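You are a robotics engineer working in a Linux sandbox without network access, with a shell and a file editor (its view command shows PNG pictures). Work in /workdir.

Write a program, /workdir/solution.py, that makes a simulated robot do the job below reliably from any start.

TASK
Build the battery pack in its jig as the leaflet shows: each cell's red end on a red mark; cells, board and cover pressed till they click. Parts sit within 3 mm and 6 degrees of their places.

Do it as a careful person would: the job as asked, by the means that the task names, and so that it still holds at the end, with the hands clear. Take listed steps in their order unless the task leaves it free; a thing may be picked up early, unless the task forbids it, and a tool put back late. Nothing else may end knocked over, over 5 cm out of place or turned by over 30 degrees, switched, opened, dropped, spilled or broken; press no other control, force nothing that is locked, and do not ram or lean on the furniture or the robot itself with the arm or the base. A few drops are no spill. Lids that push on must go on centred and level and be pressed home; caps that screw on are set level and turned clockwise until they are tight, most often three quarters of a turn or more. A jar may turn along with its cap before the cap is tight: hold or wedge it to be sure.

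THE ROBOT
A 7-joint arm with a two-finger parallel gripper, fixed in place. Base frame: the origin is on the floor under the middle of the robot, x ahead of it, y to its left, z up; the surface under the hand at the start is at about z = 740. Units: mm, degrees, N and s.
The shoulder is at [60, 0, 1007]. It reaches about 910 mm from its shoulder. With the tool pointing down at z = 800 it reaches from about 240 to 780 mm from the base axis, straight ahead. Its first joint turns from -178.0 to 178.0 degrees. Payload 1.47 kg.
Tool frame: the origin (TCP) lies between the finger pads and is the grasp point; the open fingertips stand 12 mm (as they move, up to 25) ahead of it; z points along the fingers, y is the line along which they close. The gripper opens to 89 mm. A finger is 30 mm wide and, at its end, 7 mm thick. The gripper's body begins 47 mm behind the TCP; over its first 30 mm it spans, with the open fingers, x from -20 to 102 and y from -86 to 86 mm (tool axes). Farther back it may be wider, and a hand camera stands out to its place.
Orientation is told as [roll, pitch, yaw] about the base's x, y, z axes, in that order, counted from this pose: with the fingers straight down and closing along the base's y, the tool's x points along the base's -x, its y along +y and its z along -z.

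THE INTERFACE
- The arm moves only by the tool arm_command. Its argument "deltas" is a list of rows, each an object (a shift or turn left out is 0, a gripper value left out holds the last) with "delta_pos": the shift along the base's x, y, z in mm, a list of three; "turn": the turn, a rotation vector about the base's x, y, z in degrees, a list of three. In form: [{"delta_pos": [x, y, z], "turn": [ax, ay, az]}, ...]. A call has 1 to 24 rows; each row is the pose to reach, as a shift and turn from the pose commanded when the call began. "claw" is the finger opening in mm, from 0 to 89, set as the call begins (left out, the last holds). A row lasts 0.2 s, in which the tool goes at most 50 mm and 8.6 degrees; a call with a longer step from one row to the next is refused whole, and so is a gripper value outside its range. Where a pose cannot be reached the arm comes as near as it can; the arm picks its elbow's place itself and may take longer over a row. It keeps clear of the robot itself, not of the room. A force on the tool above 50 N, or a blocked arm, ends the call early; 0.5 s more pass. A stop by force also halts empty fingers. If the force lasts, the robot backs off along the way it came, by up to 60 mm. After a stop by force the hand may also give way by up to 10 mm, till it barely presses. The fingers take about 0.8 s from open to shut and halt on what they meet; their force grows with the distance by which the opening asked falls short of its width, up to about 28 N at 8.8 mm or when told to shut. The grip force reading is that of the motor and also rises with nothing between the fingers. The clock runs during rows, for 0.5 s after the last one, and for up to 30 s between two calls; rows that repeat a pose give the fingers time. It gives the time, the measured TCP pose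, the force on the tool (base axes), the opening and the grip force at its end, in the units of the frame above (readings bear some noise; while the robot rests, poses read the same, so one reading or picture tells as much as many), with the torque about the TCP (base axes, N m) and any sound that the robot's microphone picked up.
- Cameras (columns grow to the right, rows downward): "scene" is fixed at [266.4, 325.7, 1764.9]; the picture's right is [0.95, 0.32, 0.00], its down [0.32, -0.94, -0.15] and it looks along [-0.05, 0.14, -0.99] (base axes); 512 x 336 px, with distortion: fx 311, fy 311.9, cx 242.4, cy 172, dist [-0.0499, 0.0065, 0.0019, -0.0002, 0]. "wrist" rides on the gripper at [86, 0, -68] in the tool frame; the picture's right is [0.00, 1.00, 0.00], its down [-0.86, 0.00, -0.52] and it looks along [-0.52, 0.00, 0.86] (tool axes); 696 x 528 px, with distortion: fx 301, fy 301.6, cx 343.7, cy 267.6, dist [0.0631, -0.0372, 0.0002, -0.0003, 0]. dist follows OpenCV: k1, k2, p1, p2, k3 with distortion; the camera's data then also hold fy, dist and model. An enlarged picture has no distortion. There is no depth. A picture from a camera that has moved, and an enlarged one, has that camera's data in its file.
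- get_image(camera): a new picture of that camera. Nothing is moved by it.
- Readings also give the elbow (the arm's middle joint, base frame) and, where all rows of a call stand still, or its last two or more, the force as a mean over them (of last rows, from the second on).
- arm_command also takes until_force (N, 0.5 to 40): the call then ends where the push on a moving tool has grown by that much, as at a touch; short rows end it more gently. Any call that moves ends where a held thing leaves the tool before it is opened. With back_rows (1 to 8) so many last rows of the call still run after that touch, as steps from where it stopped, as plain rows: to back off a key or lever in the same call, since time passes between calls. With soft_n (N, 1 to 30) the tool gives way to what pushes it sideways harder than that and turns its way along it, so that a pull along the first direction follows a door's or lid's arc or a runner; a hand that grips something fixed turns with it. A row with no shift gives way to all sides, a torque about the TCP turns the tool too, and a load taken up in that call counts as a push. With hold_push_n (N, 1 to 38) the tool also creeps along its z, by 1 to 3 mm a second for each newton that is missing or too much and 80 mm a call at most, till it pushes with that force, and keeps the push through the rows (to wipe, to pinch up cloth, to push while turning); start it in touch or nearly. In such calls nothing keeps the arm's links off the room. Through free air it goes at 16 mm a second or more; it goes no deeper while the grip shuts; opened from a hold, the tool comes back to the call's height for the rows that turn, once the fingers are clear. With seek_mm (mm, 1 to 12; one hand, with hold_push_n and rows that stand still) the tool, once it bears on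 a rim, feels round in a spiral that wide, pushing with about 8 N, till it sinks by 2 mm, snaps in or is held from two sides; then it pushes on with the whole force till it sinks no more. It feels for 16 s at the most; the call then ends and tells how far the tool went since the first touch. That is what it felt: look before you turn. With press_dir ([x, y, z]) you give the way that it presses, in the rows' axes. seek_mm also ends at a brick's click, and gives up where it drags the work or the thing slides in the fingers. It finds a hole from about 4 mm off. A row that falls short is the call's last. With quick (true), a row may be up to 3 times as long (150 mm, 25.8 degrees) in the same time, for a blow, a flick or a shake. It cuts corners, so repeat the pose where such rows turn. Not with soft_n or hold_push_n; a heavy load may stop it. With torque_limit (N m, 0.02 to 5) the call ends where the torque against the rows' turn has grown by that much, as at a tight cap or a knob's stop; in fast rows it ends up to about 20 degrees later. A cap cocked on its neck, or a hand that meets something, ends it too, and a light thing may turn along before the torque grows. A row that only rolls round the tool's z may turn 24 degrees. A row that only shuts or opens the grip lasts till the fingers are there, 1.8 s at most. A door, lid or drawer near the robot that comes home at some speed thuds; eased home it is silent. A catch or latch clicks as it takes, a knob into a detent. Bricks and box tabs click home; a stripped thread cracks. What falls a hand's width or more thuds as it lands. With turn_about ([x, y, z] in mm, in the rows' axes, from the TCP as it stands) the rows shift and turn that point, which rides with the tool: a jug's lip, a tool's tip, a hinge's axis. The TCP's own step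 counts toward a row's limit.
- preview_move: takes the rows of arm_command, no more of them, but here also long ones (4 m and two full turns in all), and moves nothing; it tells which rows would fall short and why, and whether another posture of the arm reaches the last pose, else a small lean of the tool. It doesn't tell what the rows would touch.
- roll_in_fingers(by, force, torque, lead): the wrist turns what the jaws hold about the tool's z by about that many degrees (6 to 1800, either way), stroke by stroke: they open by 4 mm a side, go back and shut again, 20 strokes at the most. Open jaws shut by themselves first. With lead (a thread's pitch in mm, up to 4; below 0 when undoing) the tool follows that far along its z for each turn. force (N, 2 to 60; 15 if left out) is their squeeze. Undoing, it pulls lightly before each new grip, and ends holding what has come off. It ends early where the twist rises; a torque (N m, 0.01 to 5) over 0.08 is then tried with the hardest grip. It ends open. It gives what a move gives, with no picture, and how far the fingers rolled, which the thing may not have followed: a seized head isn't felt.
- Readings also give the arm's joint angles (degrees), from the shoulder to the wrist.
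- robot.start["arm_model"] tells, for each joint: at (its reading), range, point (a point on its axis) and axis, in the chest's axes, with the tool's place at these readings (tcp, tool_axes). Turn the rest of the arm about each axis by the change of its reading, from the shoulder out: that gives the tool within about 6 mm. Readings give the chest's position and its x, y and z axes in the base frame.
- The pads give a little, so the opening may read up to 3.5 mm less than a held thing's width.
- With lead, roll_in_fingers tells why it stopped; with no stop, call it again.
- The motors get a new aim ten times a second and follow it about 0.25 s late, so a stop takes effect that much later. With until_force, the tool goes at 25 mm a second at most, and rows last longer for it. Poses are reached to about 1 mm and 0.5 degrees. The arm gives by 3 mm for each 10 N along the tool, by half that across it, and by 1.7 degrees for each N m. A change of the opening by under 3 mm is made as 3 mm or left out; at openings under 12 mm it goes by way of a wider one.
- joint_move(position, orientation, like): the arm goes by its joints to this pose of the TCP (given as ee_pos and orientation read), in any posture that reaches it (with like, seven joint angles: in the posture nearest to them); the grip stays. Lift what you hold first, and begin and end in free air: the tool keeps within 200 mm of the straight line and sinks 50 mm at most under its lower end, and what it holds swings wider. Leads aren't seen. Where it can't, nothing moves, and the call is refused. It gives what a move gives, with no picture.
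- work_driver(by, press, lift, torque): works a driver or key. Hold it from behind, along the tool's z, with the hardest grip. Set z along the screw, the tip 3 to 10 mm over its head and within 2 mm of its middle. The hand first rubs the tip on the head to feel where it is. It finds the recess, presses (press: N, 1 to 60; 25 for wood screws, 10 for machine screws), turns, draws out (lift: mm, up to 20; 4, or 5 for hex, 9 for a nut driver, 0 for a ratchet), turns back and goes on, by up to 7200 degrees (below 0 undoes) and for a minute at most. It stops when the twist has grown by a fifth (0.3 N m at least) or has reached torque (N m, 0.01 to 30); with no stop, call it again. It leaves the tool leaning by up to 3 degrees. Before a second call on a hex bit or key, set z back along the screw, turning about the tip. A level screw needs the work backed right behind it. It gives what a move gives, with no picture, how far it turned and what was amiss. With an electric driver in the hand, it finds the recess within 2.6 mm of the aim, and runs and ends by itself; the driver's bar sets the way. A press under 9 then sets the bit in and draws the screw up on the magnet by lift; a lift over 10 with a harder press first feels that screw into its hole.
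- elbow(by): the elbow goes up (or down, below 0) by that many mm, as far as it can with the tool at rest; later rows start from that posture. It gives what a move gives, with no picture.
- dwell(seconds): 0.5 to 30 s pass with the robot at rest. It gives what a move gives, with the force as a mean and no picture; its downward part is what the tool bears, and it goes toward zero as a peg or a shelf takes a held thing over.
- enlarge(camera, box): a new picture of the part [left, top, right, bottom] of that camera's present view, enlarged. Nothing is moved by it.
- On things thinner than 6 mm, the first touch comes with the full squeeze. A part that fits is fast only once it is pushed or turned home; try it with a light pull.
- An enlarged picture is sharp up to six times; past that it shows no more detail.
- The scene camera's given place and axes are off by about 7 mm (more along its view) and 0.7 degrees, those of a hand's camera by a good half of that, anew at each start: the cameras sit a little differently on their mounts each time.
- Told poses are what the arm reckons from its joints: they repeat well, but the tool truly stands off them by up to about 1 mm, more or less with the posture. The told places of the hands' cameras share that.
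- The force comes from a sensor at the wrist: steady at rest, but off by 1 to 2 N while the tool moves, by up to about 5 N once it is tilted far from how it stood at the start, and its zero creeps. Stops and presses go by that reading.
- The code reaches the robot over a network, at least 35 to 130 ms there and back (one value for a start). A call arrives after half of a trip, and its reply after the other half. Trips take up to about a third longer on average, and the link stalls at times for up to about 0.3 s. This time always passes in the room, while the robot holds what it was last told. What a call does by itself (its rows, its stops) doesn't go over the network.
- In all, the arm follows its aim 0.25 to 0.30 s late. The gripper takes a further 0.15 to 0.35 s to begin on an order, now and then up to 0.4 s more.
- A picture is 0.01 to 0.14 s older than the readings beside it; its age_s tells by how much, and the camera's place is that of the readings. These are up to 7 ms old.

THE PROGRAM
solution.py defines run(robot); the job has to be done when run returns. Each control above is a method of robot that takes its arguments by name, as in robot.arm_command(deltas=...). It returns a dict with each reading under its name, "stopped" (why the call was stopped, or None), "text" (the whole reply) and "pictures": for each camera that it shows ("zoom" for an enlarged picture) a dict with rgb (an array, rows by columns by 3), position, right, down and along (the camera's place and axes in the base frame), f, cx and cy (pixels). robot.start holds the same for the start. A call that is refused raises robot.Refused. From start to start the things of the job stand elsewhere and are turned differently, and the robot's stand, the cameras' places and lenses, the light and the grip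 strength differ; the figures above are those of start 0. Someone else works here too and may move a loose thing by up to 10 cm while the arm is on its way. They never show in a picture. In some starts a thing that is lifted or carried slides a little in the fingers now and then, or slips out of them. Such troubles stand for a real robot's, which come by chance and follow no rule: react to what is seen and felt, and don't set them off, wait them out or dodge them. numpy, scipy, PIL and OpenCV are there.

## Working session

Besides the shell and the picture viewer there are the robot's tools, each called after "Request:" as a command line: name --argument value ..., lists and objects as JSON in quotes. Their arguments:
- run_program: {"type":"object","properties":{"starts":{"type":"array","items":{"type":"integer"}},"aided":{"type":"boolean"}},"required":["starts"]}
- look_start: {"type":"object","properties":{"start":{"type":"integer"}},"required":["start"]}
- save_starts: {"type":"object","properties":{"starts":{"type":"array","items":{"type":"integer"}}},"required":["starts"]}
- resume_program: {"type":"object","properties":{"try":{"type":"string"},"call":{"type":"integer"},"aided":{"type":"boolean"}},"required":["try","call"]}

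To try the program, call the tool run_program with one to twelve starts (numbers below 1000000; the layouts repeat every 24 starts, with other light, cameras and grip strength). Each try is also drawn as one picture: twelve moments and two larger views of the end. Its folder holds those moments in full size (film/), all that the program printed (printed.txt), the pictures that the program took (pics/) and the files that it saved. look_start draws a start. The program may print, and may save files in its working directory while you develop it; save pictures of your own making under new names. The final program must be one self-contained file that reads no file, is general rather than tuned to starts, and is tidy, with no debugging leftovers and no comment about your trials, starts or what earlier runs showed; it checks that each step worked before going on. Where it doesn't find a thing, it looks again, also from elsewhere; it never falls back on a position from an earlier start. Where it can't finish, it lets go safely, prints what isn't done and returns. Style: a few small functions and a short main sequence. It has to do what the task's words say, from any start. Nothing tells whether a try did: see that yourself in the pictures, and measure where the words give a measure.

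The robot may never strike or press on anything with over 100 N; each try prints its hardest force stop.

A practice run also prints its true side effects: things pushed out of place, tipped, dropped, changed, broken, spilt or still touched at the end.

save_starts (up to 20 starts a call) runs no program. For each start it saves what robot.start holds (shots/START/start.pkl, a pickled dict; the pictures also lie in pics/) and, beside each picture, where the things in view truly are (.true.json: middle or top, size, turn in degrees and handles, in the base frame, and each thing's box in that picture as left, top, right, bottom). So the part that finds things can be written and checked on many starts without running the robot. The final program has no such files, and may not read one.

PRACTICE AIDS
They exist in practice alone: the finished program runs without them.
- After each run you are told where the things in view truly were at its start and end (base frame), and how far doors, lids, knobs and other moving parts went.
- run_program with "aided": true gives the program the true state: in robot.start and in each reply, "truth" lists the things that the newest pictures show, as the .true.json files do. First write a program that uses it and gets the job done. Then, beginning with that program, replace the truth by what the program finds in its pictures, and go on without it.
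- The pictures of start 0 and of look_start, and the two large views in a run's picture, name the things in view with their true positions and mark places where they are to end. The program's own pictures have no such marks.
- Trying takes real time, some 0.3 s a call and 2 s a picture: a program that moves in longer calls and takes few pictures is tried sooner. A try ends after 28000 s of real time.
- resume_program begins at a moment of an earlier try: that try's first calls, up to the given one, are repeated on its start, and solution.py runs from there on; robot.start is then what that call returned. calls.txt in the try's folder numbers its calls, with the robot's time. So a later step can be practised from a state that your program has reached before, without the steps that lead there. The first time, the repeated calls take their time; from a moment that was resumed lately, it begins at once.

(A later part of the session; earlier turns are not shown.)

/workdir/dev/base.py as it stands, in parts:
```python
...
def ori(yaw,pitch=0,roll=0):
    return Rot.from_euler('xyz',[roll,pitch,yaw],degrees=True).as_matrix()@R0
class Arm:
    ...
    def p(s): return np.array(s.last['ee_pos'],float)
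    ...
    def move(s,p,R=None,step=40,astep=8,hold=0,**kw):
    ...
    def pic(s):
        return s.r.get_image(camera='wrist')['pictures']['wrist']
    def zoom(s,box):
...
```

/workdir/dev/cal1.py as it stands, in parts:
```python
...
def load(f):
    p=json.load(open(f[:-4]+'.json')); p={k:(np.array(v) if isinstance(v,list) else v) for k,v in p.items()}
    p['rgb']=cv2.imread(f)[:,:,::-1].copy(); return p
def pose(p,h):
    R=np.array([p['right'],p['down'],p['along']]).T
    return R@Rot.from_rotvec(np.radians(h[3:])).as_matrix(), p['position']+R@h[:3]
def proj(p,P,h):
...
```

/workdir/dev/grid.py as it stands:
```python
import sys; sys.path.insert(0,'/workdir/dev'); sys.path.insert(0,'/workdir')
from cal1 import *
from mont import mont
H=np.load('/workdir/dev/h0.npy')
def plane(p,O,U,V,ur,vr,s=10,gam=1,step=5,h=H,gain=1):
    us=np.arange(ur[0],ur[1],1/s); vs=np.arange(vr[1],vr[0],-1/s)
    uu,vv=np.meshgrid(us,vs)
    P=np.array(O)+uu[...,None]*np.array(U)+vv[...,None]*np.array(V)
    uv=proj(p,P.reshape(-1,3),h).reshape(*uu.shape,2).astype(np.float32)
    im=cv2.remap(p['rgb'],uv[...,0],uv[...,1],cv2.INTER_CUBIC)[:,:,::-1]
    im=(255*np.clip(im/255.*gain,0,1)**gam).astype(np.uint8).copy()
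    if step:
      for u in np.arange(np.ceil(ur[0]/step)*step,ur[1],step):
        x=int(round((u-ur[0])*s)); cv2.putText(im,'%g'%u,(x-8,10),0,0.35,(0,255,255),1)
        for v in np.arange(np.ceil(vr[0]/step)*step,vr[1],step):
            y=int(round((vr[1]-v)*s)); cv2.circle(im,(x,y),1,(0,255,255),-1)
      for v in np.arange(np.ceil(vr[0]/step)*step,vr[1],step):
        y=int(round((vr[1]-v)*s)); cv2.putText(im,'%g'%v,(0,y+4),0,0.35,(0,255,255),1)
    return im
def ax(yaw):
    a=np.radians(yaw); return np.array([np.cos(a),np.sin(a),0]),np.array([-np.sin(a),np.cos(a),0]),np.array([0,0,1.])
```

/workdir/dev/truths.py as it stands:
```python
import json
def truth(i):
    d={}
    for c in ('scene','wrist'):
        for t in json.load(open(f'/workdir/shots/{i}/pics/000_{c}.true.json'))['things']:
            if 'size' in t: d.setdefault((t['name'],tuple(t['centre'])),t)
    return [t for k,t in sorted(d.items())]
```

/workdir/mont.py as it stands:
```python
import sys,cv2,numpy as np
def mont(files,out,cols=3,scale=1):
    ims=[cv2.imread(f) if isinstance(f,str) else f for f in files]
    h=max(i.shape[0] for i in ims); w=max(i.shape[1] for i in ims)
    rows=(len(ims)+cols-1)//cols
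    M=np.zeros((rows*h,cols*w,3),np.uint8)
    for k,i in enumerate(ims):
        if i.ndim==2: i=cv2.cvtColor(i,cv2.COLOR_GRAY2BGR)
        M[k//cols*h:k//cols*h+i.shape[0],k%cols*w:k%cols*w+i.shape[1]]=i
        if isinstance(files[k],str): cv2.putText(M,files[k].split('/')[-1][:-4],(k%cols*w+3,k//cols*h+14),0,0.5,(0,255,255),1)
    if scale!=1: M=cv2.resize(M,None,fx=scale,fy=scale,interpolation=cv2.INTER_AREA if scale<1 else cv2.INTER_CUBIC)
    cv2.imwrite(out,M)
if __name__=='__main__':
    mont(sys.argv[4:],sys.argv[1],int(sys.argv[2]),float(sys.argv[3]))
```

View /workdir/pics/a.png

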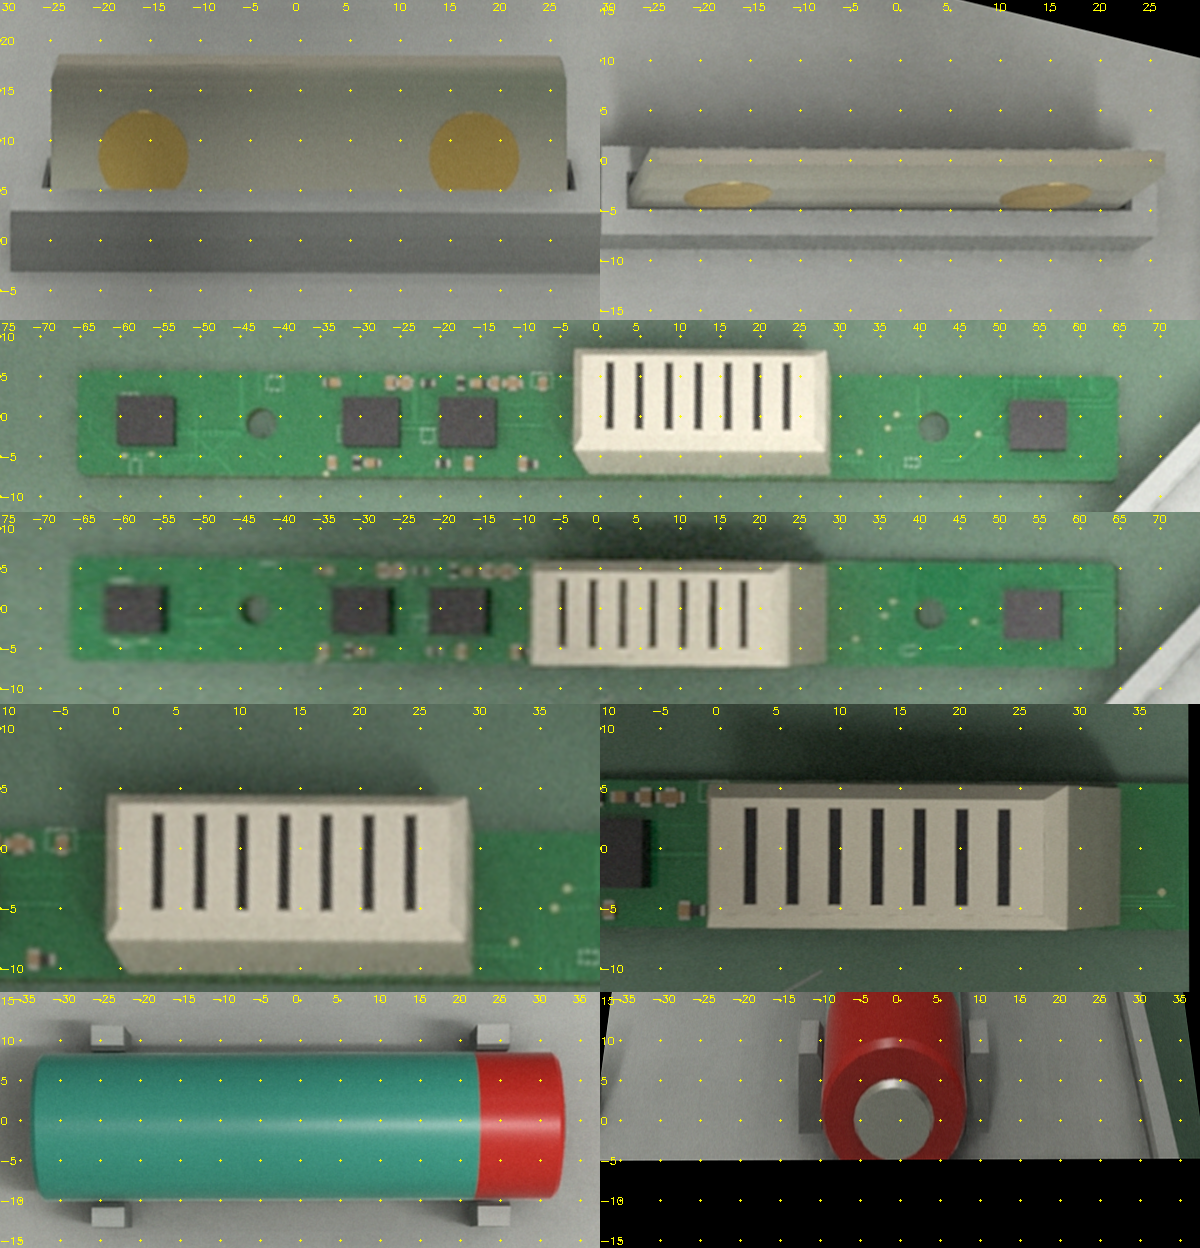

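View /workdir/pics/b.png

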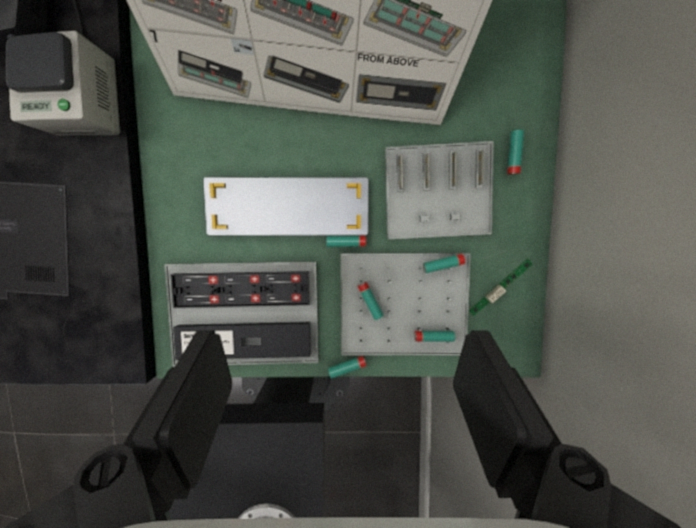

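```bash
cd /workdir; cat > dev/bench.py <<'EOF'
import sys; sys.path.insert(0,'/workdir/dev')
from grid import *
from truths import truth
def projd(p,P):
    R=np.array([p['right'],p['down'],p['along']]).T; c=(P-p['position'])@R
    x,y=c[:,0]/c[:,2],c[:,1]/c[:,2]; k1,k2,p1,p2,k3=p['dist']; r2=x*x+y*y; g=1+k1*r2+k2*r2*r2
    return np.c_[(x*g+2*p1*x*y+p2*(r2+2*x*x))*p['f']+p['cx'],(y*g+p1*(r2+2*y*y)+2*p2*x*y)*p['fy']+p['cy']]
ims=[]
for i in range(24):
    s=pickle.load(open(f'/workdir/shots/{i}/start.pkl','rb')); T=truth(i)
    sh=[t for t in T if t['name']=='battery shell'][0]
    yaw=round(sh['yaw']/45)*45; X,Y,Z=ax(yaw)
    us,vs=np.meshgrid(np.arange(-300,700,3.),np.arange(950,100,-3.))
    P=us[...,None]*X+vs[...,None]*Y+740*Z
    uv=projd(s['pictures']['scene'],P.reshape(-1,3)).reshape(*us.shape,2).astype(np.float32)
    im=cv2.remap(s['pictures']['scene']['rgb'],uv[...,0],uv[...,1],cv2.INTER_LINEAR)
    r,g,b=im.astype(float).transpose(2,0,1)
    m=((g>1.15*r)&(g>1.08*b)&(g>35)).astype(np.uint8); m=cv2.morphologyEx(m,cv2.MORPH_OPEN,np.ones((3,3),np.uint8))
    n,lab,st,_=cv2.connectedComponentsWithStats(m); m=st[lab,4]*(lab>0)>300
    rows=[us[0][np.nonzero(r_)[0].max()] for r_ in m if r_.any()]; right=np.percentile(rows,70)
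    left=np.percentile([us[0][np.nonzero(r_)[0].min()] for r_ in m if r_.any()],15)
    front=np.percentile([vs[:,0][np.nonzero(r_)[0].max()] for r_ in m.T if r_.any()],30)
    o=[]
    for t in T:
        if t['name'] in('lithium cell','protection board'):
            c=np.array(t['centre']); d=right-c@X
            if d<110: o.append('%s d%.0f yaw%.0f y%.0f'%(t['name'][0],d,(t['yaw']-yaw+180)%360-180,c@Y-front))
    print(i,yaw,'left',left,'right',right,'front',front,o)
    cv2.putText(im,str(i),(5,20),0,0.7,(255,255,0),2)
    ims.append(im[:,:,::-1])
mont(ims,'/workdir/pics/a.png',6)
EOF
python3 dev/bench.py
```

```text
0 0 left -132.0 right 540.0 front 302.0 ['l d66 yaw-91 y374', 'p d72 yaw-136 y157']
1 -90 left -285.0 right 384.0 front 269.0 ['l d63 yaw159 y41', 'l d48 yaw-46 y119', 'p d68 yaw94 y430']
2 0 left -87.0 right 582.0 front 266.0 ['l d61 yaw-163 y84', 'p d63 yaw-148 y179']
3 0 left -171.0 right 495.0 front 287.0 ['l d70 yaw-127 y148', 'l d67 yaw-120 y89', 'p d60 yaw101 y321']
4 0 left 15.0 right 543.0 front 239.0 ['l d68 yaw177 y150', 'l d65 yaw151 y77']
5 0 left -237.0 right 435.0 front 281.0 ['l d61 yaw88 y190', 'p d98 yaw-162 y287']
6 0 left -195.0 right 462.0 front 251.0 ['l d37 yaw-178 y38', 'l d31 yaw9 y110', 'l d29 yaw-48 y183']
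7 -45 left -222.0 right 447.0 front 353.0 ['l d68 yaw-110 y83', 'l d65 yaw-173 y183']
8 0 left -135.0 right 540.0 front 236.0 ['l d98 yaw-132 y75', 'l d49 yaw-62 y233', 'l d45 yaw127 y330', 'p d86 yaw20 y468']
9 0 left -234.0 right 438.0 front 287.0 ['l d66 yaw84 y106', 'p d48 yaw83 y296']
10 -90 left -72.0 right 600.0 front 206.0 ['l d74 yaw-99 y191', 'l d60 yaw-158 y278']
11 -90 left -186.0 right 483.0 front 200.0 ['l d66 yaw-144 y33', 'l d54 yaw-33 y135']
12 0 left -162.0 right 504.0 front 287.0 ['l d80 yaw111 y102', 'l d50 yaw12 y412', 'p d101 yaw63 y235']
13 -90 left -210.0 right 465.0 front 203.0 ['l d72 yaw-158 y269', 'l d73 yaw-21 y325', 'p d100 yaw-85 y154']
14 -90 left -297.0 right 381.0 front 248.0 ['l d66 yaw-28 y94', 'l d81 yaw109 y181', 'p d75 yaw-171 y282']
15 0 left -129.0 right 531.0 front 290.0 ['l d65 yaw-176 y205', 'l d56 yaw-40 y121', 'l d40 yaw115 y352']
16 0 left -117.0 right 555.0 front 248.0 ['l d90 yaw-22 y91', 'l d69 yaw66 y177']
17 0 left -192.0 right 480.0 front 290.0 ['l d72 yaw-92 y101', 'l d38 yaw66 y228', 'p d29 yaw85 y359']
18 -90 left -273.0 right 396.0 front 227.0 ['l d68 yaw-110 y48', 'l d88 yaw163 y144', 'l d37 yaw75 y419', 'p d49 yaw89 y266']
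19 -90 left -132.0 right 543.0 front 218.0 ['l d70 yaw-118 y98']
20 0 left -177.0 right 498.0 front 266.0 ['l d39 yaw-101 y353', 'p d77 yaw-36 y142']
21 0 left -192.0 right 486.0 front 302.0 ['l d92 yaw-60 y34', 'l d82 yaw-33 y130', 'l d70 yaw96 y380', 'l d63 yaw-172 y190', 'p d69 yaw7 y312']
22 -90 left -189.0 right 474.0 front 212.0 ['l d57 yaw110 y144', 'l d86 yaw-90 y172']
23 -45 left -285.0 right 390.0 front 302.0 ['l d40 yaw98 y226', 'l d85 yaw49 y455']
```

View /workdir/pics/a.png

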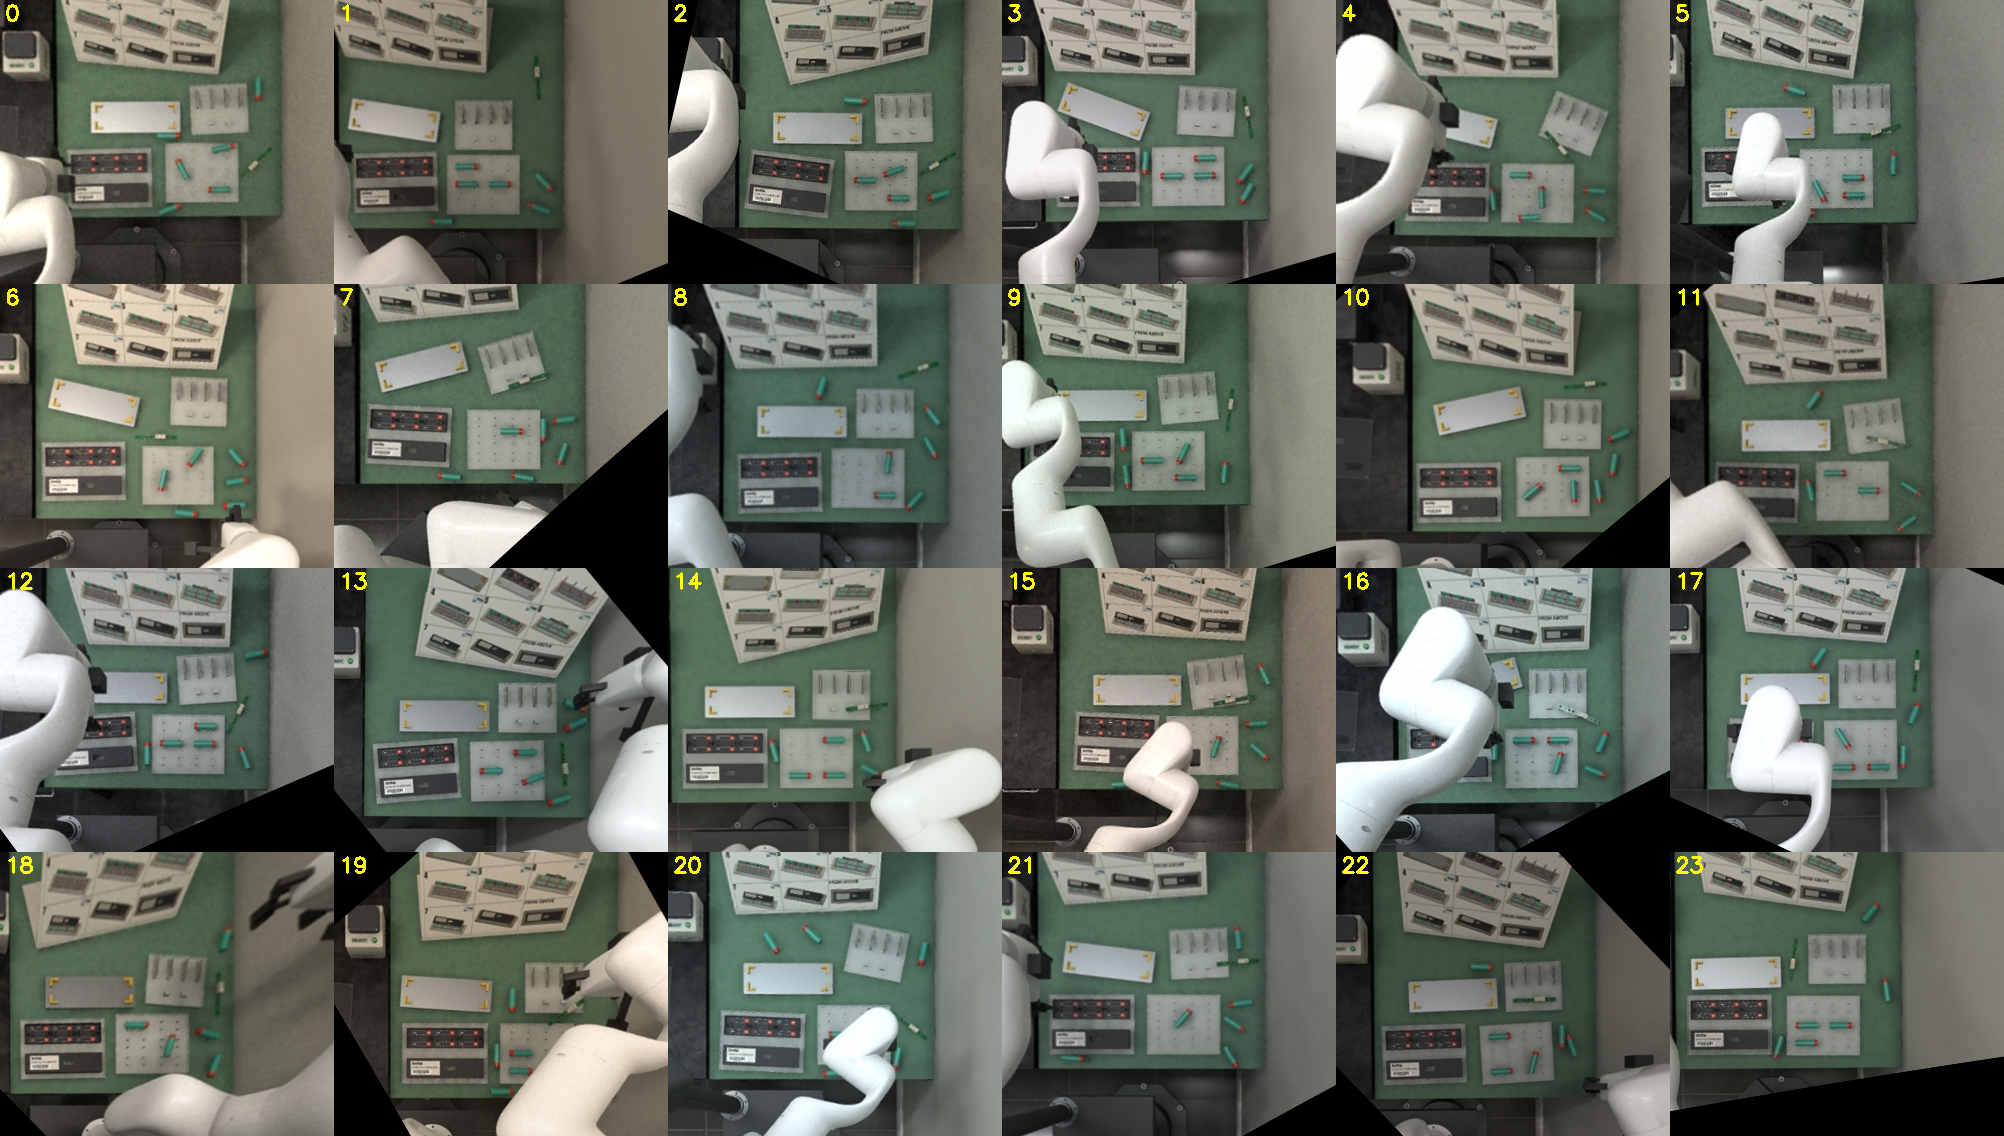

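```bash
cd /workdir; cat dev/base.py > solution.py; cat >> solution.py <<'EOF'
def run(robot):
    np.set_printoptions(precision=2,suppress=True)
    a=Arm(robot)
    def raw(rows,**kw):
        a.last=robot.arm_command(deltas=rows,**kw); return a.last
    def err(p,R): return np.r_[np.array(p)-a.p,np.degrees(Rot.from_matrix(R@a.R.T).as_rotvec())]
    rng=np.random.default_rng(0)
    a.move([110,595,850],ori(0))
    for mode in range(3):
      for t in range(3):
        p=np.array([110,595,830])+rng.uniform(-40,40,3)*[1,1,.3]; R=ori(rng.uniform(-10,10))
        a.move(p,R)
        print('mode',mode,err(p,R))
        for k in range(5):
            e=err(p,R)
            if mode==0: raw([{'delta_pos':e[:3].tolist(),'turn':e[3:].tolist()}])
            if mode==1: raw([{'delta_pos':(e[:3]*.5).tolist(),'turn':(e[3:]*.5).tolist()}])
            if mode==2: a.last=robot.dwell(seconds=1) if k<2 else raw([{'delta_pos':[0,0,0]}])
            print('       ',err(p,R),a.last['joint angles'])
    # descent
    for t in range(2):
        p=np.array([110.+50*t,595,830]);R=ori(0)
        a.move(p,R); 
        for k in range(10):
            raw([{'delta_pos':[0,0,-1.5]}]); p[2]-=1.5
            print('down',err(p,R))
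EOF
```

```text
(no output)
```

Request:
run_program --starts '[0]'

```text
start 0: the program ran to its end; ended at 72 s after 77 calls; force stops 0; side effects: none; picture: runs/008_start0/film.png
truly, at the start (base frame, mm): battery jig middle [110.0, 595.0, 749.0], turned 0.0 degrees; battery shell middle [30.0, 459.0, 756.0], turned 1.0 degrees; contact plate middle [293.0, 648.0, 753.0], turned 2.0 degrees; protection board middle [468.0, 459.0, 746.0], turned -136.0 degrees; battery cover middle [32.0, 371.0, 751.0], turned 1.0 degrees; lithium cell middle [206.0, 539.0, 749.0], turned 1.0 degrees; lithium cell middle [355.0, 378.0, 753.0], turned 180.0 degrees; lithium cell middle [208.0, 322.0, 749.0], turned 20.0 degrees; lithium cell middle [368.0, 502.0, 753.0], turned 14.0 degrees; lithium cell middle [247.0, 439.0, 753.0], turned 117.0 degrees; lithium cell middle [474.0, 676.0, 749.0], turned -91.0 degrees; shell tray middle [31.0, 415.0, 743.0], turned 1.0 degrees; cell tray middle [305.0, 430.0, 747.0], turned 0.0 degrees
truly, at the end (base frame, mm): battery jig middle [110.0, 595.0, 749.0], turned 0.0 degrees; battery shell middle [30.0, 459.0, 756.0], turned 1.0 degrees; contact plate middle [293.0, 648.0, 753.0], turned 2.0 degrees; contact plate middle [335.0, 650.0, 753.0], turned 2.0 degrees; contact plate middle [377.0, 652.0, 753.0], turned 2.0 degrees; contact plate middle [419.0, 653.0, 753.0], turned 2.0 degrees; protection board middle [468.0, 459.0, 746.0], turned -136.0 degrees; battery cover middle [32.0, 371.0, 751.0], turned 1.0 degrees; lithium cell middle [206.0, 539.0, 749.0], turned 1.0 degrees; lithium cell middle [355.0, 378.0, 753.0], turned 180.0 degrees; lithium cell middle [208.0, 322.0, 749.0],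 turned 20.0 degrees; lithium cell middle [368.0, 502.0, 753.0], turned 14.0 degrees; lithium cell middle [247.0, 439.0, 753.0], turned 117.0 degrees; lithium cell middle [474.0, 676.0, 749.0], turned -91.0 degrees; plate tray middle [358.0, 619.0, 746.0], turned 2.0 degrees; cell tray middle [305.0, 430.0, 747.0], turned 0.0 degrees
: 41.7, 'ee_pos': [125.1, 607.6, 835.2], 'orientation': [0.0, -0.3, -2.2], 'force': [0.2, 0.3, -0.1], 'moment': [-0.04, 0.03, 0.01], 'gripper_width': 88.8, 'grip_force': 0.0, 'stopped': None} []
mode 2 [-0.26 -0.56 -0.68  0.01  0.3  -0.02]
        [-0.36 -0.16 -0.38  0.01  0.3  -0.22] [89.6, 35.1, -7.0, 90.6, 4.6, 54.6, -96.8]
        [-0.36 -0.16 -0.38  0.01  0.3  -0.22] [89.6, 35.1, -7.0, 90.6, 4.6, 54.6, -96.8]
        [-0.36 -0.16 -0.38  0.01  0.3  -0.22] [89.6, 35.1, -7.0, 90.6, 4.6, 54.6, -96.8]
        [-0.36 -0.16 -0.38  0.01  0.3  -0.22] [89.6, 35.1, -7.0, 90.6, 4.6, 54.6, -96.8]
        [-0.36 -0.16 -0.38  0.01  0.3  -0.22] [89.6, 35.1, -7.0, 90.6, 4.6, 54.6, -96.8]
    {'t': 48.2, 'ee_pos': [80.6, 612.4, 829.6], 'orientation': [-0.2, 0.2, -3.8], 'force': [0.6, 0.1, 0.4], 'moment': [-0.03, 0.07, 0.01], 'gripper_width': 88.8, 'grip_force': 0.0, 'stopped': None} []
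mode 2 [ 0.21  0.32  1.01  0.19 -0.21  0.  ]
        [ 0.21  0.32  0.71  0.19 -0.21  0.  ] [92.5, 35.9, -5.7, 89.9, 4.4, 54.5, -90.9]
        [ 0.21  0.32  0.71  0.19 -0.21  0.  ] [92.5, 35.9, -5.7, 89.9, 4.4, 54.5, -90.9]
        [ 0.21  0.32  0.71  0.19 -0.21  0.  ] [92.5, 35.9, -5.7, 89.9, 4.4, 54.5, -90.9]
        [ 0.21  0.32  0.71  0.19 -0.21  0.  ] [92.5, 35.9, -5.7, 89.9, 4.4, 54.5, -90.9]
        [ 0.21  0.32  0.71  0.19 -0.21  0.  ] [92.5, 35.9, -5.7, 89.9, 4.4, 54.5, -90.9]
    {'t': 54.7, 'ee_pos': [110.3, 594.6, 830.2], 'orientation': [0.0, -0.1, -0.2], 'force': [0.1, 0.3, 0.0], 'moment': [-0.05, 0.01, -0.01], 'gripper_width': 88.8, 'grip_force': 0.1, 'stopped': None} []
down [ 0.1  0.3 -0.7  0.   0.1  0.2]
down [ 0.5 -0.8 -0.1  0.   0.1  0.2]
down [ 0.1  0.3 -0.3  0.   0.1  0.2]
down [ 0.2  0.1 -0.1  0.   0.1  0.2]
down [ 0.   0.  -0.5  0.   0.1  0.2]
down [ 0.1 -0.3  0.1  0.   0.1  0.2]
down [ 0.1  0.2 -0.3  0.   0.1  0.2]
down [0.  0.  0.4 0.1 0.1 0.2]
down [ 0.  -0.2 -0.4  0.   0.1  0.2]
down [-0.2 -0.1 -0.5  0.   0.1  0.2]
    {'t': 63.7, 'ee_pos': [159.5, 595.2, 829.5], 'orientation': [0.0, 0.0, -0.1], 'force': [0.1, 0.3, 0.1], 'moment': [-0.06, 0.0, 0.0], 'gripper_width': 88.8, 'grip_force': 0.0, 'stopped': None} []
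down [ 0.4 -0.2  0.2  0.   0.1  0.2]
down [ 0.3 -0.1  0.7  0.1  0.1  0.2]
down [0.4 0.  0.1 0.  0.1 0.2]
down [ 0.3 -0.2  0.7  0.   0.1  0.2]
down [0.2 0.  0.3 0.  0.1 0.2]
down [ 0.2 -0.1  0.6  0.   0.1  0.2]
down [ 0.3 -0.5  0.1  0.   0.1  0.2]
down [ 0.2 -0.6  0.7  0.1  0.1  0.2]
down [ 0.  -0.3  0.2  0.   0.1  0.2]
down [ 0.  -0.4  0.1  0.   0.1  0.2]
```

```bash
cd /workdir; grep -v "'t'" $(ls -d runs/* | tail -1)/printed.txt
```

```text
mode 0 [ 0.26  0.38 -0.32  0.1  -0.02  0.13]
        [-0.54 -0.72  0.68  0.1  -0.02  0.03] [90.3, 31.1, -7.5, 100.0, 5.1, 49.2, -89.7]
        [ 0.26  0.58 -0.32  0.1  -0.02  0.03] [90.4, 30.8, -7.4, 100.4, 5.1, 49.2, -89.6]
        [ 0.16  0.08 -0.12 -0.44 -0.23  0.03] [90.2, 30.6, -7.3, 100.9, 5.3, 48.5, -89.8]
        [-0.64 -0.12 -0.32  0.1  -0.02  0.03] [90.3, 31.0, -7.4, 100.2, 5.1, 49.3, -89.7]
        [ 0.46 -0.02  0.58  0.1  -0.02  0.03] [90.4, 31.0, -7.3, 100.3, 5.0, 49.1, -89.6]
mode 0 [-0.34 -0.48  0.06 -0.02  0.3  -0.21]
        [-0.04  0.32  0.16  0.    0.   -0.21] [86.0, 39.4, -3.7, 83.5, 2.8, 57.2, -103.2]
        [ 0.26  0.22 -0.54  0.02 -0.2   0.39] [85.9, 39.5, -3.7, 83.3, 3.0, 57.3, -102.8]
        [ 0.16  0.02  0.36 -0.12  0.29 -0.21] [86.2, 39.4, -3.8, 83.8, 2.5, 56.8, -102.9]
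        [-0.44 -0.18  0.56  0.02 -0.2  -0.11] [85.8, 39.6, -3.6, 83.3, 2.9, 57.3, -103.3]
        [ 0.36 -0.18 -1.14  0.01 -0.1  -0.11] [85.8, 39.4, -3.6, 83.3, 2.9, 57.3, -103.2]
mode 0 [-0.41  0.51 -0.22 -0.06  0.21  0.45]
        [-0.11  0.31  0.68 -0.08  0.12 -0.25] [91.0, 39.1, -7.8, 83.6, 5.7, 57.6, -88.3]
        [ 0.59 -0.79 -0.32  0.05 -0.31 -0.25] [90.7, 39.4, -7.6, 82.9, 6.0, 58.2, -88.6]
        [-0.81  0.51 -0.02 -0.16  0.23  0.35] [91.1, 39.0, -7.9, 83.7, 5.7, 57.6, -87.8]
        [ 0.29 -0.19 -0.02  0.05 -0.31 -0.25] [90.7, 39.4, -7.5, 83.0, 6.0, 58.1, -88.6]
        [-0.41 -0.09 -0.22  0.37  0.34  0.36] [91.1, 39.5, -7.9, 82.7, 5.5, 58.5, -87.6]
mode 1 [ 0.69  0.19  0.11 -0.34 -0.36 -0.19]
        [ 0.49 -0.01 -0.09 -0.13 -0.29 -0.09] [88.1, 26.3, -6.9, 104.5, 4.5, 49.2, -94.7]
        [-0.31 -0.31  0.21  0.14  0.39 -0.19] [88.4, 26.6, -7.2, 104.1, 3.7, 49.6, -94.1]
        [-0.31 -0.31  0.01  0.13  0.29 -0.09] [88.4, 26.6, -7.2, 104.1, 3.7, 49.6, -94.1]
        [ 0.59  0.09  0.01 -0.23 -0.28 -0.09] [88.0, 26.3, -6.8, 104.5, 4.5, 49.2, -94.6]
        [ 0.59  0.09  0.21 -0.23 -0.28 -0.09] [88.0, 26.3, -6.8, 104.5, 4.4, 49.2, -94.6]
mode 1 [-1.05  0.72 -0.01  0.11  0.3   0.45]
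        [ 0.25  0.32  0.19  0.11  0.3  -0.05] [88.3, 34.6, -6.9, 93.2, 4.5, 52.6, -98.7]
        [ 0.25  0.32  0.09  0.11  0.3  -0.05] [88.3, 34.5, -6.9, 93.2, 4.5, 52.6, -98.7]
        [-0.35 -0.88 -0.31  0.19 -0.21 -0.05] [87.8, 34.9, -6.7, 92.5, 4.9, 53.1, -99.1]
        [-0.15 -0.78  0.09  0.2  -0.11 -0.05] [87.9, 34.9, -6.7, 92.5, 4.9, 53.1, -99.1]
        [-0.05  0.32  0.29 -0.4   0.11 -0.05] [88.0, 34.2, -6.7, 93.8, 4.7, 51.8, -99.0]
mode 1 [ 0.07  0.24 -0.21  0.5   0.03  0.04]
        [ 0.17 -0.46 -0.21  0.01 -0.2   0.04] [92.1, 26.9, -3.9, 103.7, 2.6, 49.5, -95.8]
        [ 0.17 -0.56 -0.31  0.01 -0.2   0.04] [92.2, 26.9, -3.9, 103.7, 2.6, 49.5, -95.8]
        [-0.23  0.54 -0.01  0.01 -0.2   0.04] [92.1, 26.7, -3.9, 104.0, 2.5, 49.4, -95.9]
        [-0.23  0.54 -0.11 -0.11  0.29  0.14] [92.4, 26.6, -4.1, 104.2, 2.0, 49.1, -95.4]
        [ 0.27 -0.16 -0.11 -0.12  0.29  0.04] [92.5, 26.7, -4.0, 104.0, 2.0, 49.3, -95.3]
mode 2 [ 0.13  0.29  0.33  0.26 -0.36  0.02]
        [-0.07  0.19  0.23  0.15 -0.28  0.02] [88.6, 30.4, -5.3, 96.7, 3.7, 53.2, -107.8]
        [-0.17  0.19  0.23  0.15 -0.28  0.12] [88.6, 30.4, -5.3, 96.7, 3.7, 53.2, -107.8]
        [-0.17  0.19  0.23  0.15 -0.28  0.12] [88.6, 30.4, -5.3, 96.7, 3.7, 53.2, -107.8]
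        [-0.07  0.19  0.23  0.15 -0.28  0.02] [88.6, 30.4, -5.3, 96.7, 3.7, 53.2, -107.8]
        [-0.07  0.19  0.23  0.15 -0.28  0.02] [88.6, 30.4, -5.3, 96.7, 3.7, 53.2, -107.8]
mode 2 [-0.26 -0.56 -0.68  0.01  0.3  -0.02]
        [-0.36 -0.16 -0.38  0.01  0.3  -0.22] [89.6, 35.1, -7.0, 90.6, 4.6, 54.6, -96.8]
        [-0.36 -0.16 -0.38  0.01  0.3  -0.22] [89.6, 35.1, -7.0, 90.6, 4.6, 54.6, -96.8]
        [-0.36 -0.16 -0.38  0.01  0.3  -0.22] [89.6, 35.1, -7.0, 90.6, 4.6, 54.6, -96.8]
        [-0.36 -0.16 -0.38  0.01  0.3  -0.22] [89.6, 35.1, -7.0, 90.6, 4.6, 54.6, -96.8]
        [-0.36 -0.16 -0.38  0.01  0.3  -0.22] [89.6, 35.1, -7.0, 90.6, 4.6, 54.6, -96.8]
mode 2 [ 0.21  0.32  1.01  0.19 -0.21  0.  ]
        [ 0.21  0.32  0.71  0.19 -0.21  0.  ] [92.5, 35.9, -5.7, 89.9, 4.4, 54.5, -90.9]
        [ 0.21  0.32  0.71  0.19 -0.21  0.  ] [92.5, 35.9, -5.7, 89.9, 4.4, 54.5, -90.9]
        [ 0.21  0.32  0.71  0.19 -0.21  0.  ] [92.5, 35.9, -5.7, 89.9, 4.4, 54.5, -90.9]
        [ 0.21  0.32  0.71  0.19 -0.21  0.  ] [92.5, 35.9, -5.7, 89.9, 4.4, 54.5, -90.9]
        [ 0.21  0.32  0.71  0.19 -0.21  0.  ] [92.5, 35.9, -5.7, 89.9, 4.4, 54.5, -90.9]
down [ 0.1  0.3 -0.7  0.   0.1  0.2]
down [ 0.5 -0.8 -0.1  0.   0.1  0.2]
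down [ 0.1  0.3 -0.3  0.   0.1  0.2]
down [ 0.2  0.1 -0.1  0.   0.1  0.2]
down [ 0.   0.  -0.5  0.   0.1  0.2]
down [ 0.1 -0.3  0.1  0.   0.1  0.2]
down [ 0.1  0.2 -0.3  0.   0.1  0.2]
down [0.  0.  0.4 0.1 0.1 0.2]
down [ 0.  -0.2 -0.4  0.   0.1  0.2]
down [-0.2 -0.1 -0.5  0.   0.1  0.2]
down [ 0.4 -0.2  0.2  0.   0.1  0.2]
down [ 0.3 -0.1  0.7  0.1  0.1  0.2]
down [0.4 0.  0.1 0.  0.1 0.2]
down [ 0.3 -0.2  0.7  0.   0.1  0.2]
down [0.2 0.  0.3 0.  0.1 0.2]
down [ 0.2 -0.1  0.6  0.   0.1  0.2]
down [ 0.3 -0.5  0.1  0.   0.1  0.2]
down [ 0.2 -0.6  0.7  0.1  0.1  0.2]
down [ 0.  -0.3  0.2  0.   0.1  0.2]
down [ 0.  -0.4  0.1  0.   0.1  0.2]
```

```bash
cd /workdir; cat > dev/base2.py <<'EOF'
import numpy as np, cv2, pickle
from scipy.spatial.transform import Rotation as Rot
np.set_printoptions(precision=2,suppress=True,linewidth=200)
R0=np.diag([-1.,1.,-1.])
KNOWN={'t','ee_pos','orientation','force','moment','gripper_width','grip_force','stopped','text','pictures','truth','joint angles','elbow','chest position','chest axes',"joints allow a turn about the tool's z of"}
def ori(yaw,pitch=0,roll=0):
    return Rot.from_euler('xyz',[roll,pitch,yaw],degrees=True).as_matrix()@R0
def ax(yaw):
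    a=np.radians(yaw); return np.array([np.cos(a),np.sin(a),0]),np.array([-np.sin(a),np.cos(a),0]),np.array([0,0,1.])
def tip(w): return np.interp(w,[0,6,13,25,30,40,57,70,89],[24.8,25.2,25.5,25.5,25.2,24.4,22,19,12.2])
class Arm:
    def __init__(s,robot):
        s.r=robot; s.last=robot.start; s.cp=s.p; s.cR=s.R
    @property
    def p(s): return np.array(s.last['ee_pos'],float)
    @property
    def R(s):
        o=s.last['orientation']; return ori(o[2],o[1],o[0])
    def show(s,tag):
        l=s.last
        print('   ',tag,l['t'],l['ee_pos'],l['orientation'],'F',l['force'],'M',l['moment'],'w',l['gripper_width'],l['grip_force'], [k[:60]+':'+str(v)[:90] for k,v in l.items() if k not in KNOWN])
    def move(s,p,R=None,step=40,astep=8,hold=0,tag='',**kw):
        R=s.cR if R is None else R
        for _ in range(9):
            d=np.array(p,float)-s.cp
            w=np.degrees(Rot.from_matrix(R@s.cR.T).as_rotvec())
            n=max(1,int(np.ceil(max(np.linalg.norm(d)/step,np.linalg.norm(w)/astep))))
            m=min(n,24-hold)
            rows=[{'delta_pos':(d*k/n).tolist(),'turn':(w*k/n).tolist()} for k in range(1,m+1)]
            rows+=[rows[-1]]*hold
            r=s.last=s.r.arm_command(deltas=rows,**kw); s.show(tag)
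            if r['stopped'] or 'hold_push_n' in kw or np.linalg.norm(s.cp+d*m/n-s.p)>3:
                if r['stopped'] and "row's line" in r['stopped']:
                    u=d/np.linalg.norm(d); s.cp=s.cp+u*((s.p-s.cp)@u)
                else: s.cp=s.p; s.cR=s.R
                return r
            s.cp=s.cp+d*m/n; s.cR=Rot.from_rotvec(np.radians(w*m/n)).as_matrix()@s.cR
            if np.linalg.norm(r['force'])<2.5:
                s.cp=s.cp+0.3*(s.p-s.cp); s.cR=Rot.from_rotvec(0.3*Rot.from_matrix(s.R@s.cR.T).as_rotvec()).as_matrix()@s.cR
            if m==n: return r
    def grip(s,w,n=1):
        s.last=s.r.arm_command(deltas=[{'delta_pos':[0,0,0]}]*n,claw=w); s.show('grip%g'%w)
    def z(s,z,**kw): return s.move([s.cp[0],s.cp[1],z],**kw)
    def zc(s,k,cx=348,cy=264):
        return s.r.enlarge(camera='wrist',box=[int(b) for b in (cx-348/k,cy-264/k,cx+348/k,cy+264/k)])['pictures']['zoom']
EOF
cat dev/base2.py > solution.py; cat >> solution.py <<'EOF'
def run(robot):
    a=Arm(robot); log={}
    def shot(tag,k=1.6,cy=290):
        log[tag]=(a.zc(k,344,cy),{k:v for k,v in a.last.items() if k!='pictures'})
    J=np.array([108.2,594.7,752]); X,Y,Z=ax(0.15); RJ=ori(0.15)
    a.move([28.8,458.3,820],ori(1),claw=72)
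    a.z(747.5+22,until_force=5)
    a.grip(45); shot('shell_grip')
    a.z(800,step=15); shot('shell_up')
    a.move(J+Z*(22+3.5+15),RJ); shot('shell_hover')
    a.z(752+22,until_force=6,step=3,tag='seat shell')
    a.grip(70); a.z(830); shot('shell_in')
    Xp,Yp,_=ax(2.3)
    for k in range(4):
        P=np.array([292,648.3,761])+Xp*42*k
        a.move([P[0],P[1],820],ori(2.3),claw=62); 
        if k<2: shot(f'plate{k}_pre',2.5)
        a.z(761-6.5+23,until_force=4,step=10)
        a.grip(44); a.z(810,step=10); 
        S=J+X*(-103.5+69*k)
        a.move(S+Z*(12+8+10.5+23),RJ); shot(f'plate{k}_hover')
        if k==0: shot('plate0_zoom',4,350)
        a.z(752+2.5+10.5+23-3,until_force=4,step=2,tag='seat plate')
        a.grip(60); a.z(820)
    a.move(J+Z*100); shot('plates_in')
    pickle.dump(log,open('log.pkl','wb'))
EOF
```

```text
(no output)
```

Request:
run_program --starts '[0]'

```text
start 0: the program ran to its end; ended at 75 s after 53 calls; force stops 0; side effects: none; picture: runs/009_start0/film.png
truly, at the start (base frame, mm): battery jig middle [110.0, 595.0, 749.0], turned 0.0 degrees; battery shell middle [30.0, 459.0, 756.0], turned 1.0 degrees; contact plate middle [293.0, 648.0, 753.0], turned 2.0 degrees; protection board middle [468.0, 459.0, 746.0], turned -136.0 degrees; battery cover middle [32.0, 371.0, 751.0], turned 1.0 degrees; lithium cell middle [206.0, 539.0, 749.0], turned 1.0 degrees; lithium cell middle [355.0, 378.0, 753.0], turned 180.0 degrees; lithium cell middle [208.0, 322.0, 749.0], turned 20.0 degrees; lithium cell middle [368.0, 502.0, 753.0], turned 14.0 degrees; lithium cell middle [247.0, 439.0, 753.0], turned 117.0 degrees; lithium cell middle [474.0, 676.0, 749.0], turned -91.0 degrees; shell tray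 middle [31.0, 415.0, 743.0], turned 1.0 degrees; cell tray middle [305.0, 430.0, 747.0], turned 0.0 degrees
truly, at the end (base frame, mm): battery jig middle [110.0, 595.0, 749.0], turned 0.0 degrees; battery shell middle [110.0, 595.0, 764.0], turned 0.0 degrees; contact plate middle [14.0, 595.0, 762.0], turned 0.0 degrees; contact plate middle [83.0, 594.0, 762.0], turned 0.0 degrees; contact plate middle [170.0, 595.0, 756.0], turned 179.0 degrees; contact plate middle [419.0, 653.0, 753.0], turned 3.0 degrees; protection board middle [468.0, 459.0, 746.0], turned -136.0 degrees; battery cover middle [32.0, 371.0, 751.0], turned 1.0 degrees; lithium cell middle [206.0, 539.0, 749.0], turned 1.0 degrees; lithium cell middle [355.0, 378.0, 753.0], turned 180.0 degrees; lithium cell middle [208.0, 322.0, 749.0], turned 20.0 degrees; lithium cell middle [368.0, 502.0, 753.0], turned 14.0 degrees; lithium cell middle [247.0, 439.0, 753.0], turned 117.0 degrees; lithium cell middle [474.0, 676.0, 749.0], turned -91.0 degrees; shell tray middle [31.0, 415.0, 743.0], turned 1.0 degrees; battery leaflet middle [157.0, 839.0, 873.0], turned -6.0 degrees
['stopped in row 11:the force on the tool changed by as much as was asked; the commanded pose now lies on the ']
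    grip60 43.8 [73.3, 594.5, 790.3] [0.1, 0.0, 0.1] F [0.3, 0.3, 0.2] M [-0.06, 0.04, 0.0] w 60.3 0.2 ['mean force:[1.0, 0.39, 0.13]']
     44.6 [73.8, 593.7, 819.3] [0.1, 0.0, 0.1] F [0.6, 0.2, 0.4] M [-0.04, 0.07, 0.0] w 60.3 0.0 []
     47.4 [374.6, 650.5, 819.4] [0.0, -0.3, 2.5] F [0.3, 0.2, 0.1] M [-0.06, 0.03, -0.01] w 60.3 0.1 []
     49.7 [375.5, 652.6, 778.2] [-0.1, -0.3, 2.5] F [0.0, 0.2, 0.0] M [-0.05, 0.0, 0.01] w 60.3 0.0 []
    grip44 51.1 [375.8, 651.8, 778.3] [-0.2, -0.3, 2.5] F [0.5, 0.2, 0.4] M [-0.08, 0.03, 0.01] w 51.1 20.0 ['mean force:[0.22, 0.17, 0.19]']
     53.1 [374.8, 650.4, 810.3] [-0.2, -0.3, 2.5] F [0.6, 0.3, -0.2] M [-0.05, 0.08, 0.0] w 51.1 19.9 []
     55.2 [146.7, 595.4, 806.7] [0.2, -0.2, -0.2] F [4.7, 1.1, 0.8] M [0.06, -0.18, 0.01] w 51.1 20.4 []
    seat plate 56.6 [146.1, 595.5, 804.8] [0.2, -0.1, -0.2] F [0.5, 0.3, 0.4] M [-0.07, 0.03, 0.0] w 51.1 19.5 ['stopped in row 4:the force on the tool changed by as much as was asked; the commanded pose now lies on the ']
    grip60 57.8 [146.8, 596.2, 804.8] [0.2, -0.1, -0.2] F [0.3, 0.1, 0.2] M [-0.03, 0.04, -0.01] w 60.3 0.0 ['mean force:[0.33, 0.28, 0.25]']
     58.6 [147.0, 596.3, 820.6] [0.2, -0.1, -0.2] F [0.7, 0.8, -0.1] M [-0.13, 0.1, -0.01] w 60.3 0.0 []
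     60.9 [383.6, 645.3, 819.4] [0.0, 0.0, 1.7] F [0.1, 0.3, 0.3] M [-0.06, 0.01, 0.0] w 60.3 0.0 ['out of reach, approached as far as the arm can:row 7 (row 7: the arm is stretched; short by 35.0 mm and 0.0 degrees)']
     63.2 [383.3, 645.1, 778.9] [0.1, -0.1, 1.7] F [0.2, 0.3, 0.2] M [-0.05, 0.03, -0.01] w 60.3 0.1 []
    grip44 64.8 [383.3, 645.1, 778.6] [0.1, -0.1, 1.9] F [0.4, 0.4, 0.3] M [-0.07, 0.05, 0.0] w 43.7 0.1 ['mean force:[0.38, 0.46, 0.23]']
     66.2 [383.1, 645.4, 810.4] [0.1, -0.1, 2.0] F [0.5, 0.4, 0.0] M [-0.06, 0.06, 0.0] w 43.7 0.0 []
     68.0 [210.9, 594.5, 805.7] [0.1, 0.0, 0.4] F [0.5, 0.6, -0.3] M [-0.11, 0.1, 0.01] w 43.7 0.2 []
    seat plate 70.9 [211.8, 595.3, 786.5] [0.1, 0.1, 0.3] F [0.1, -0.1, 2.5] M [-0.11, 0.03, -0.01] w 43.7 0.1 []
    grip60 72.3 [211.7, 595.0, 785.3] [0.1, 0.1, 0.3] F [0.3, 0.4, 0.0] M [-0.07, 0.05, 0.0] w 59.6 0.0 ['mean force:[0.19, 0.05, 1.35]']
     73.1 [212.0, 594.8, 819.3] [0.0, 0.1, 0.3] F [0.7, 0.4, -0.2] M [-0.07, 0.11, 0.0] w 59.6 0.1 []
     75.1 [109.7, 595.0, 851.7] [0.1, 0.1, 0.3] F [0.4, 0.4, 0.2] M [-0.08, 0.06, 0.01] w 59.6 0.1 []
```

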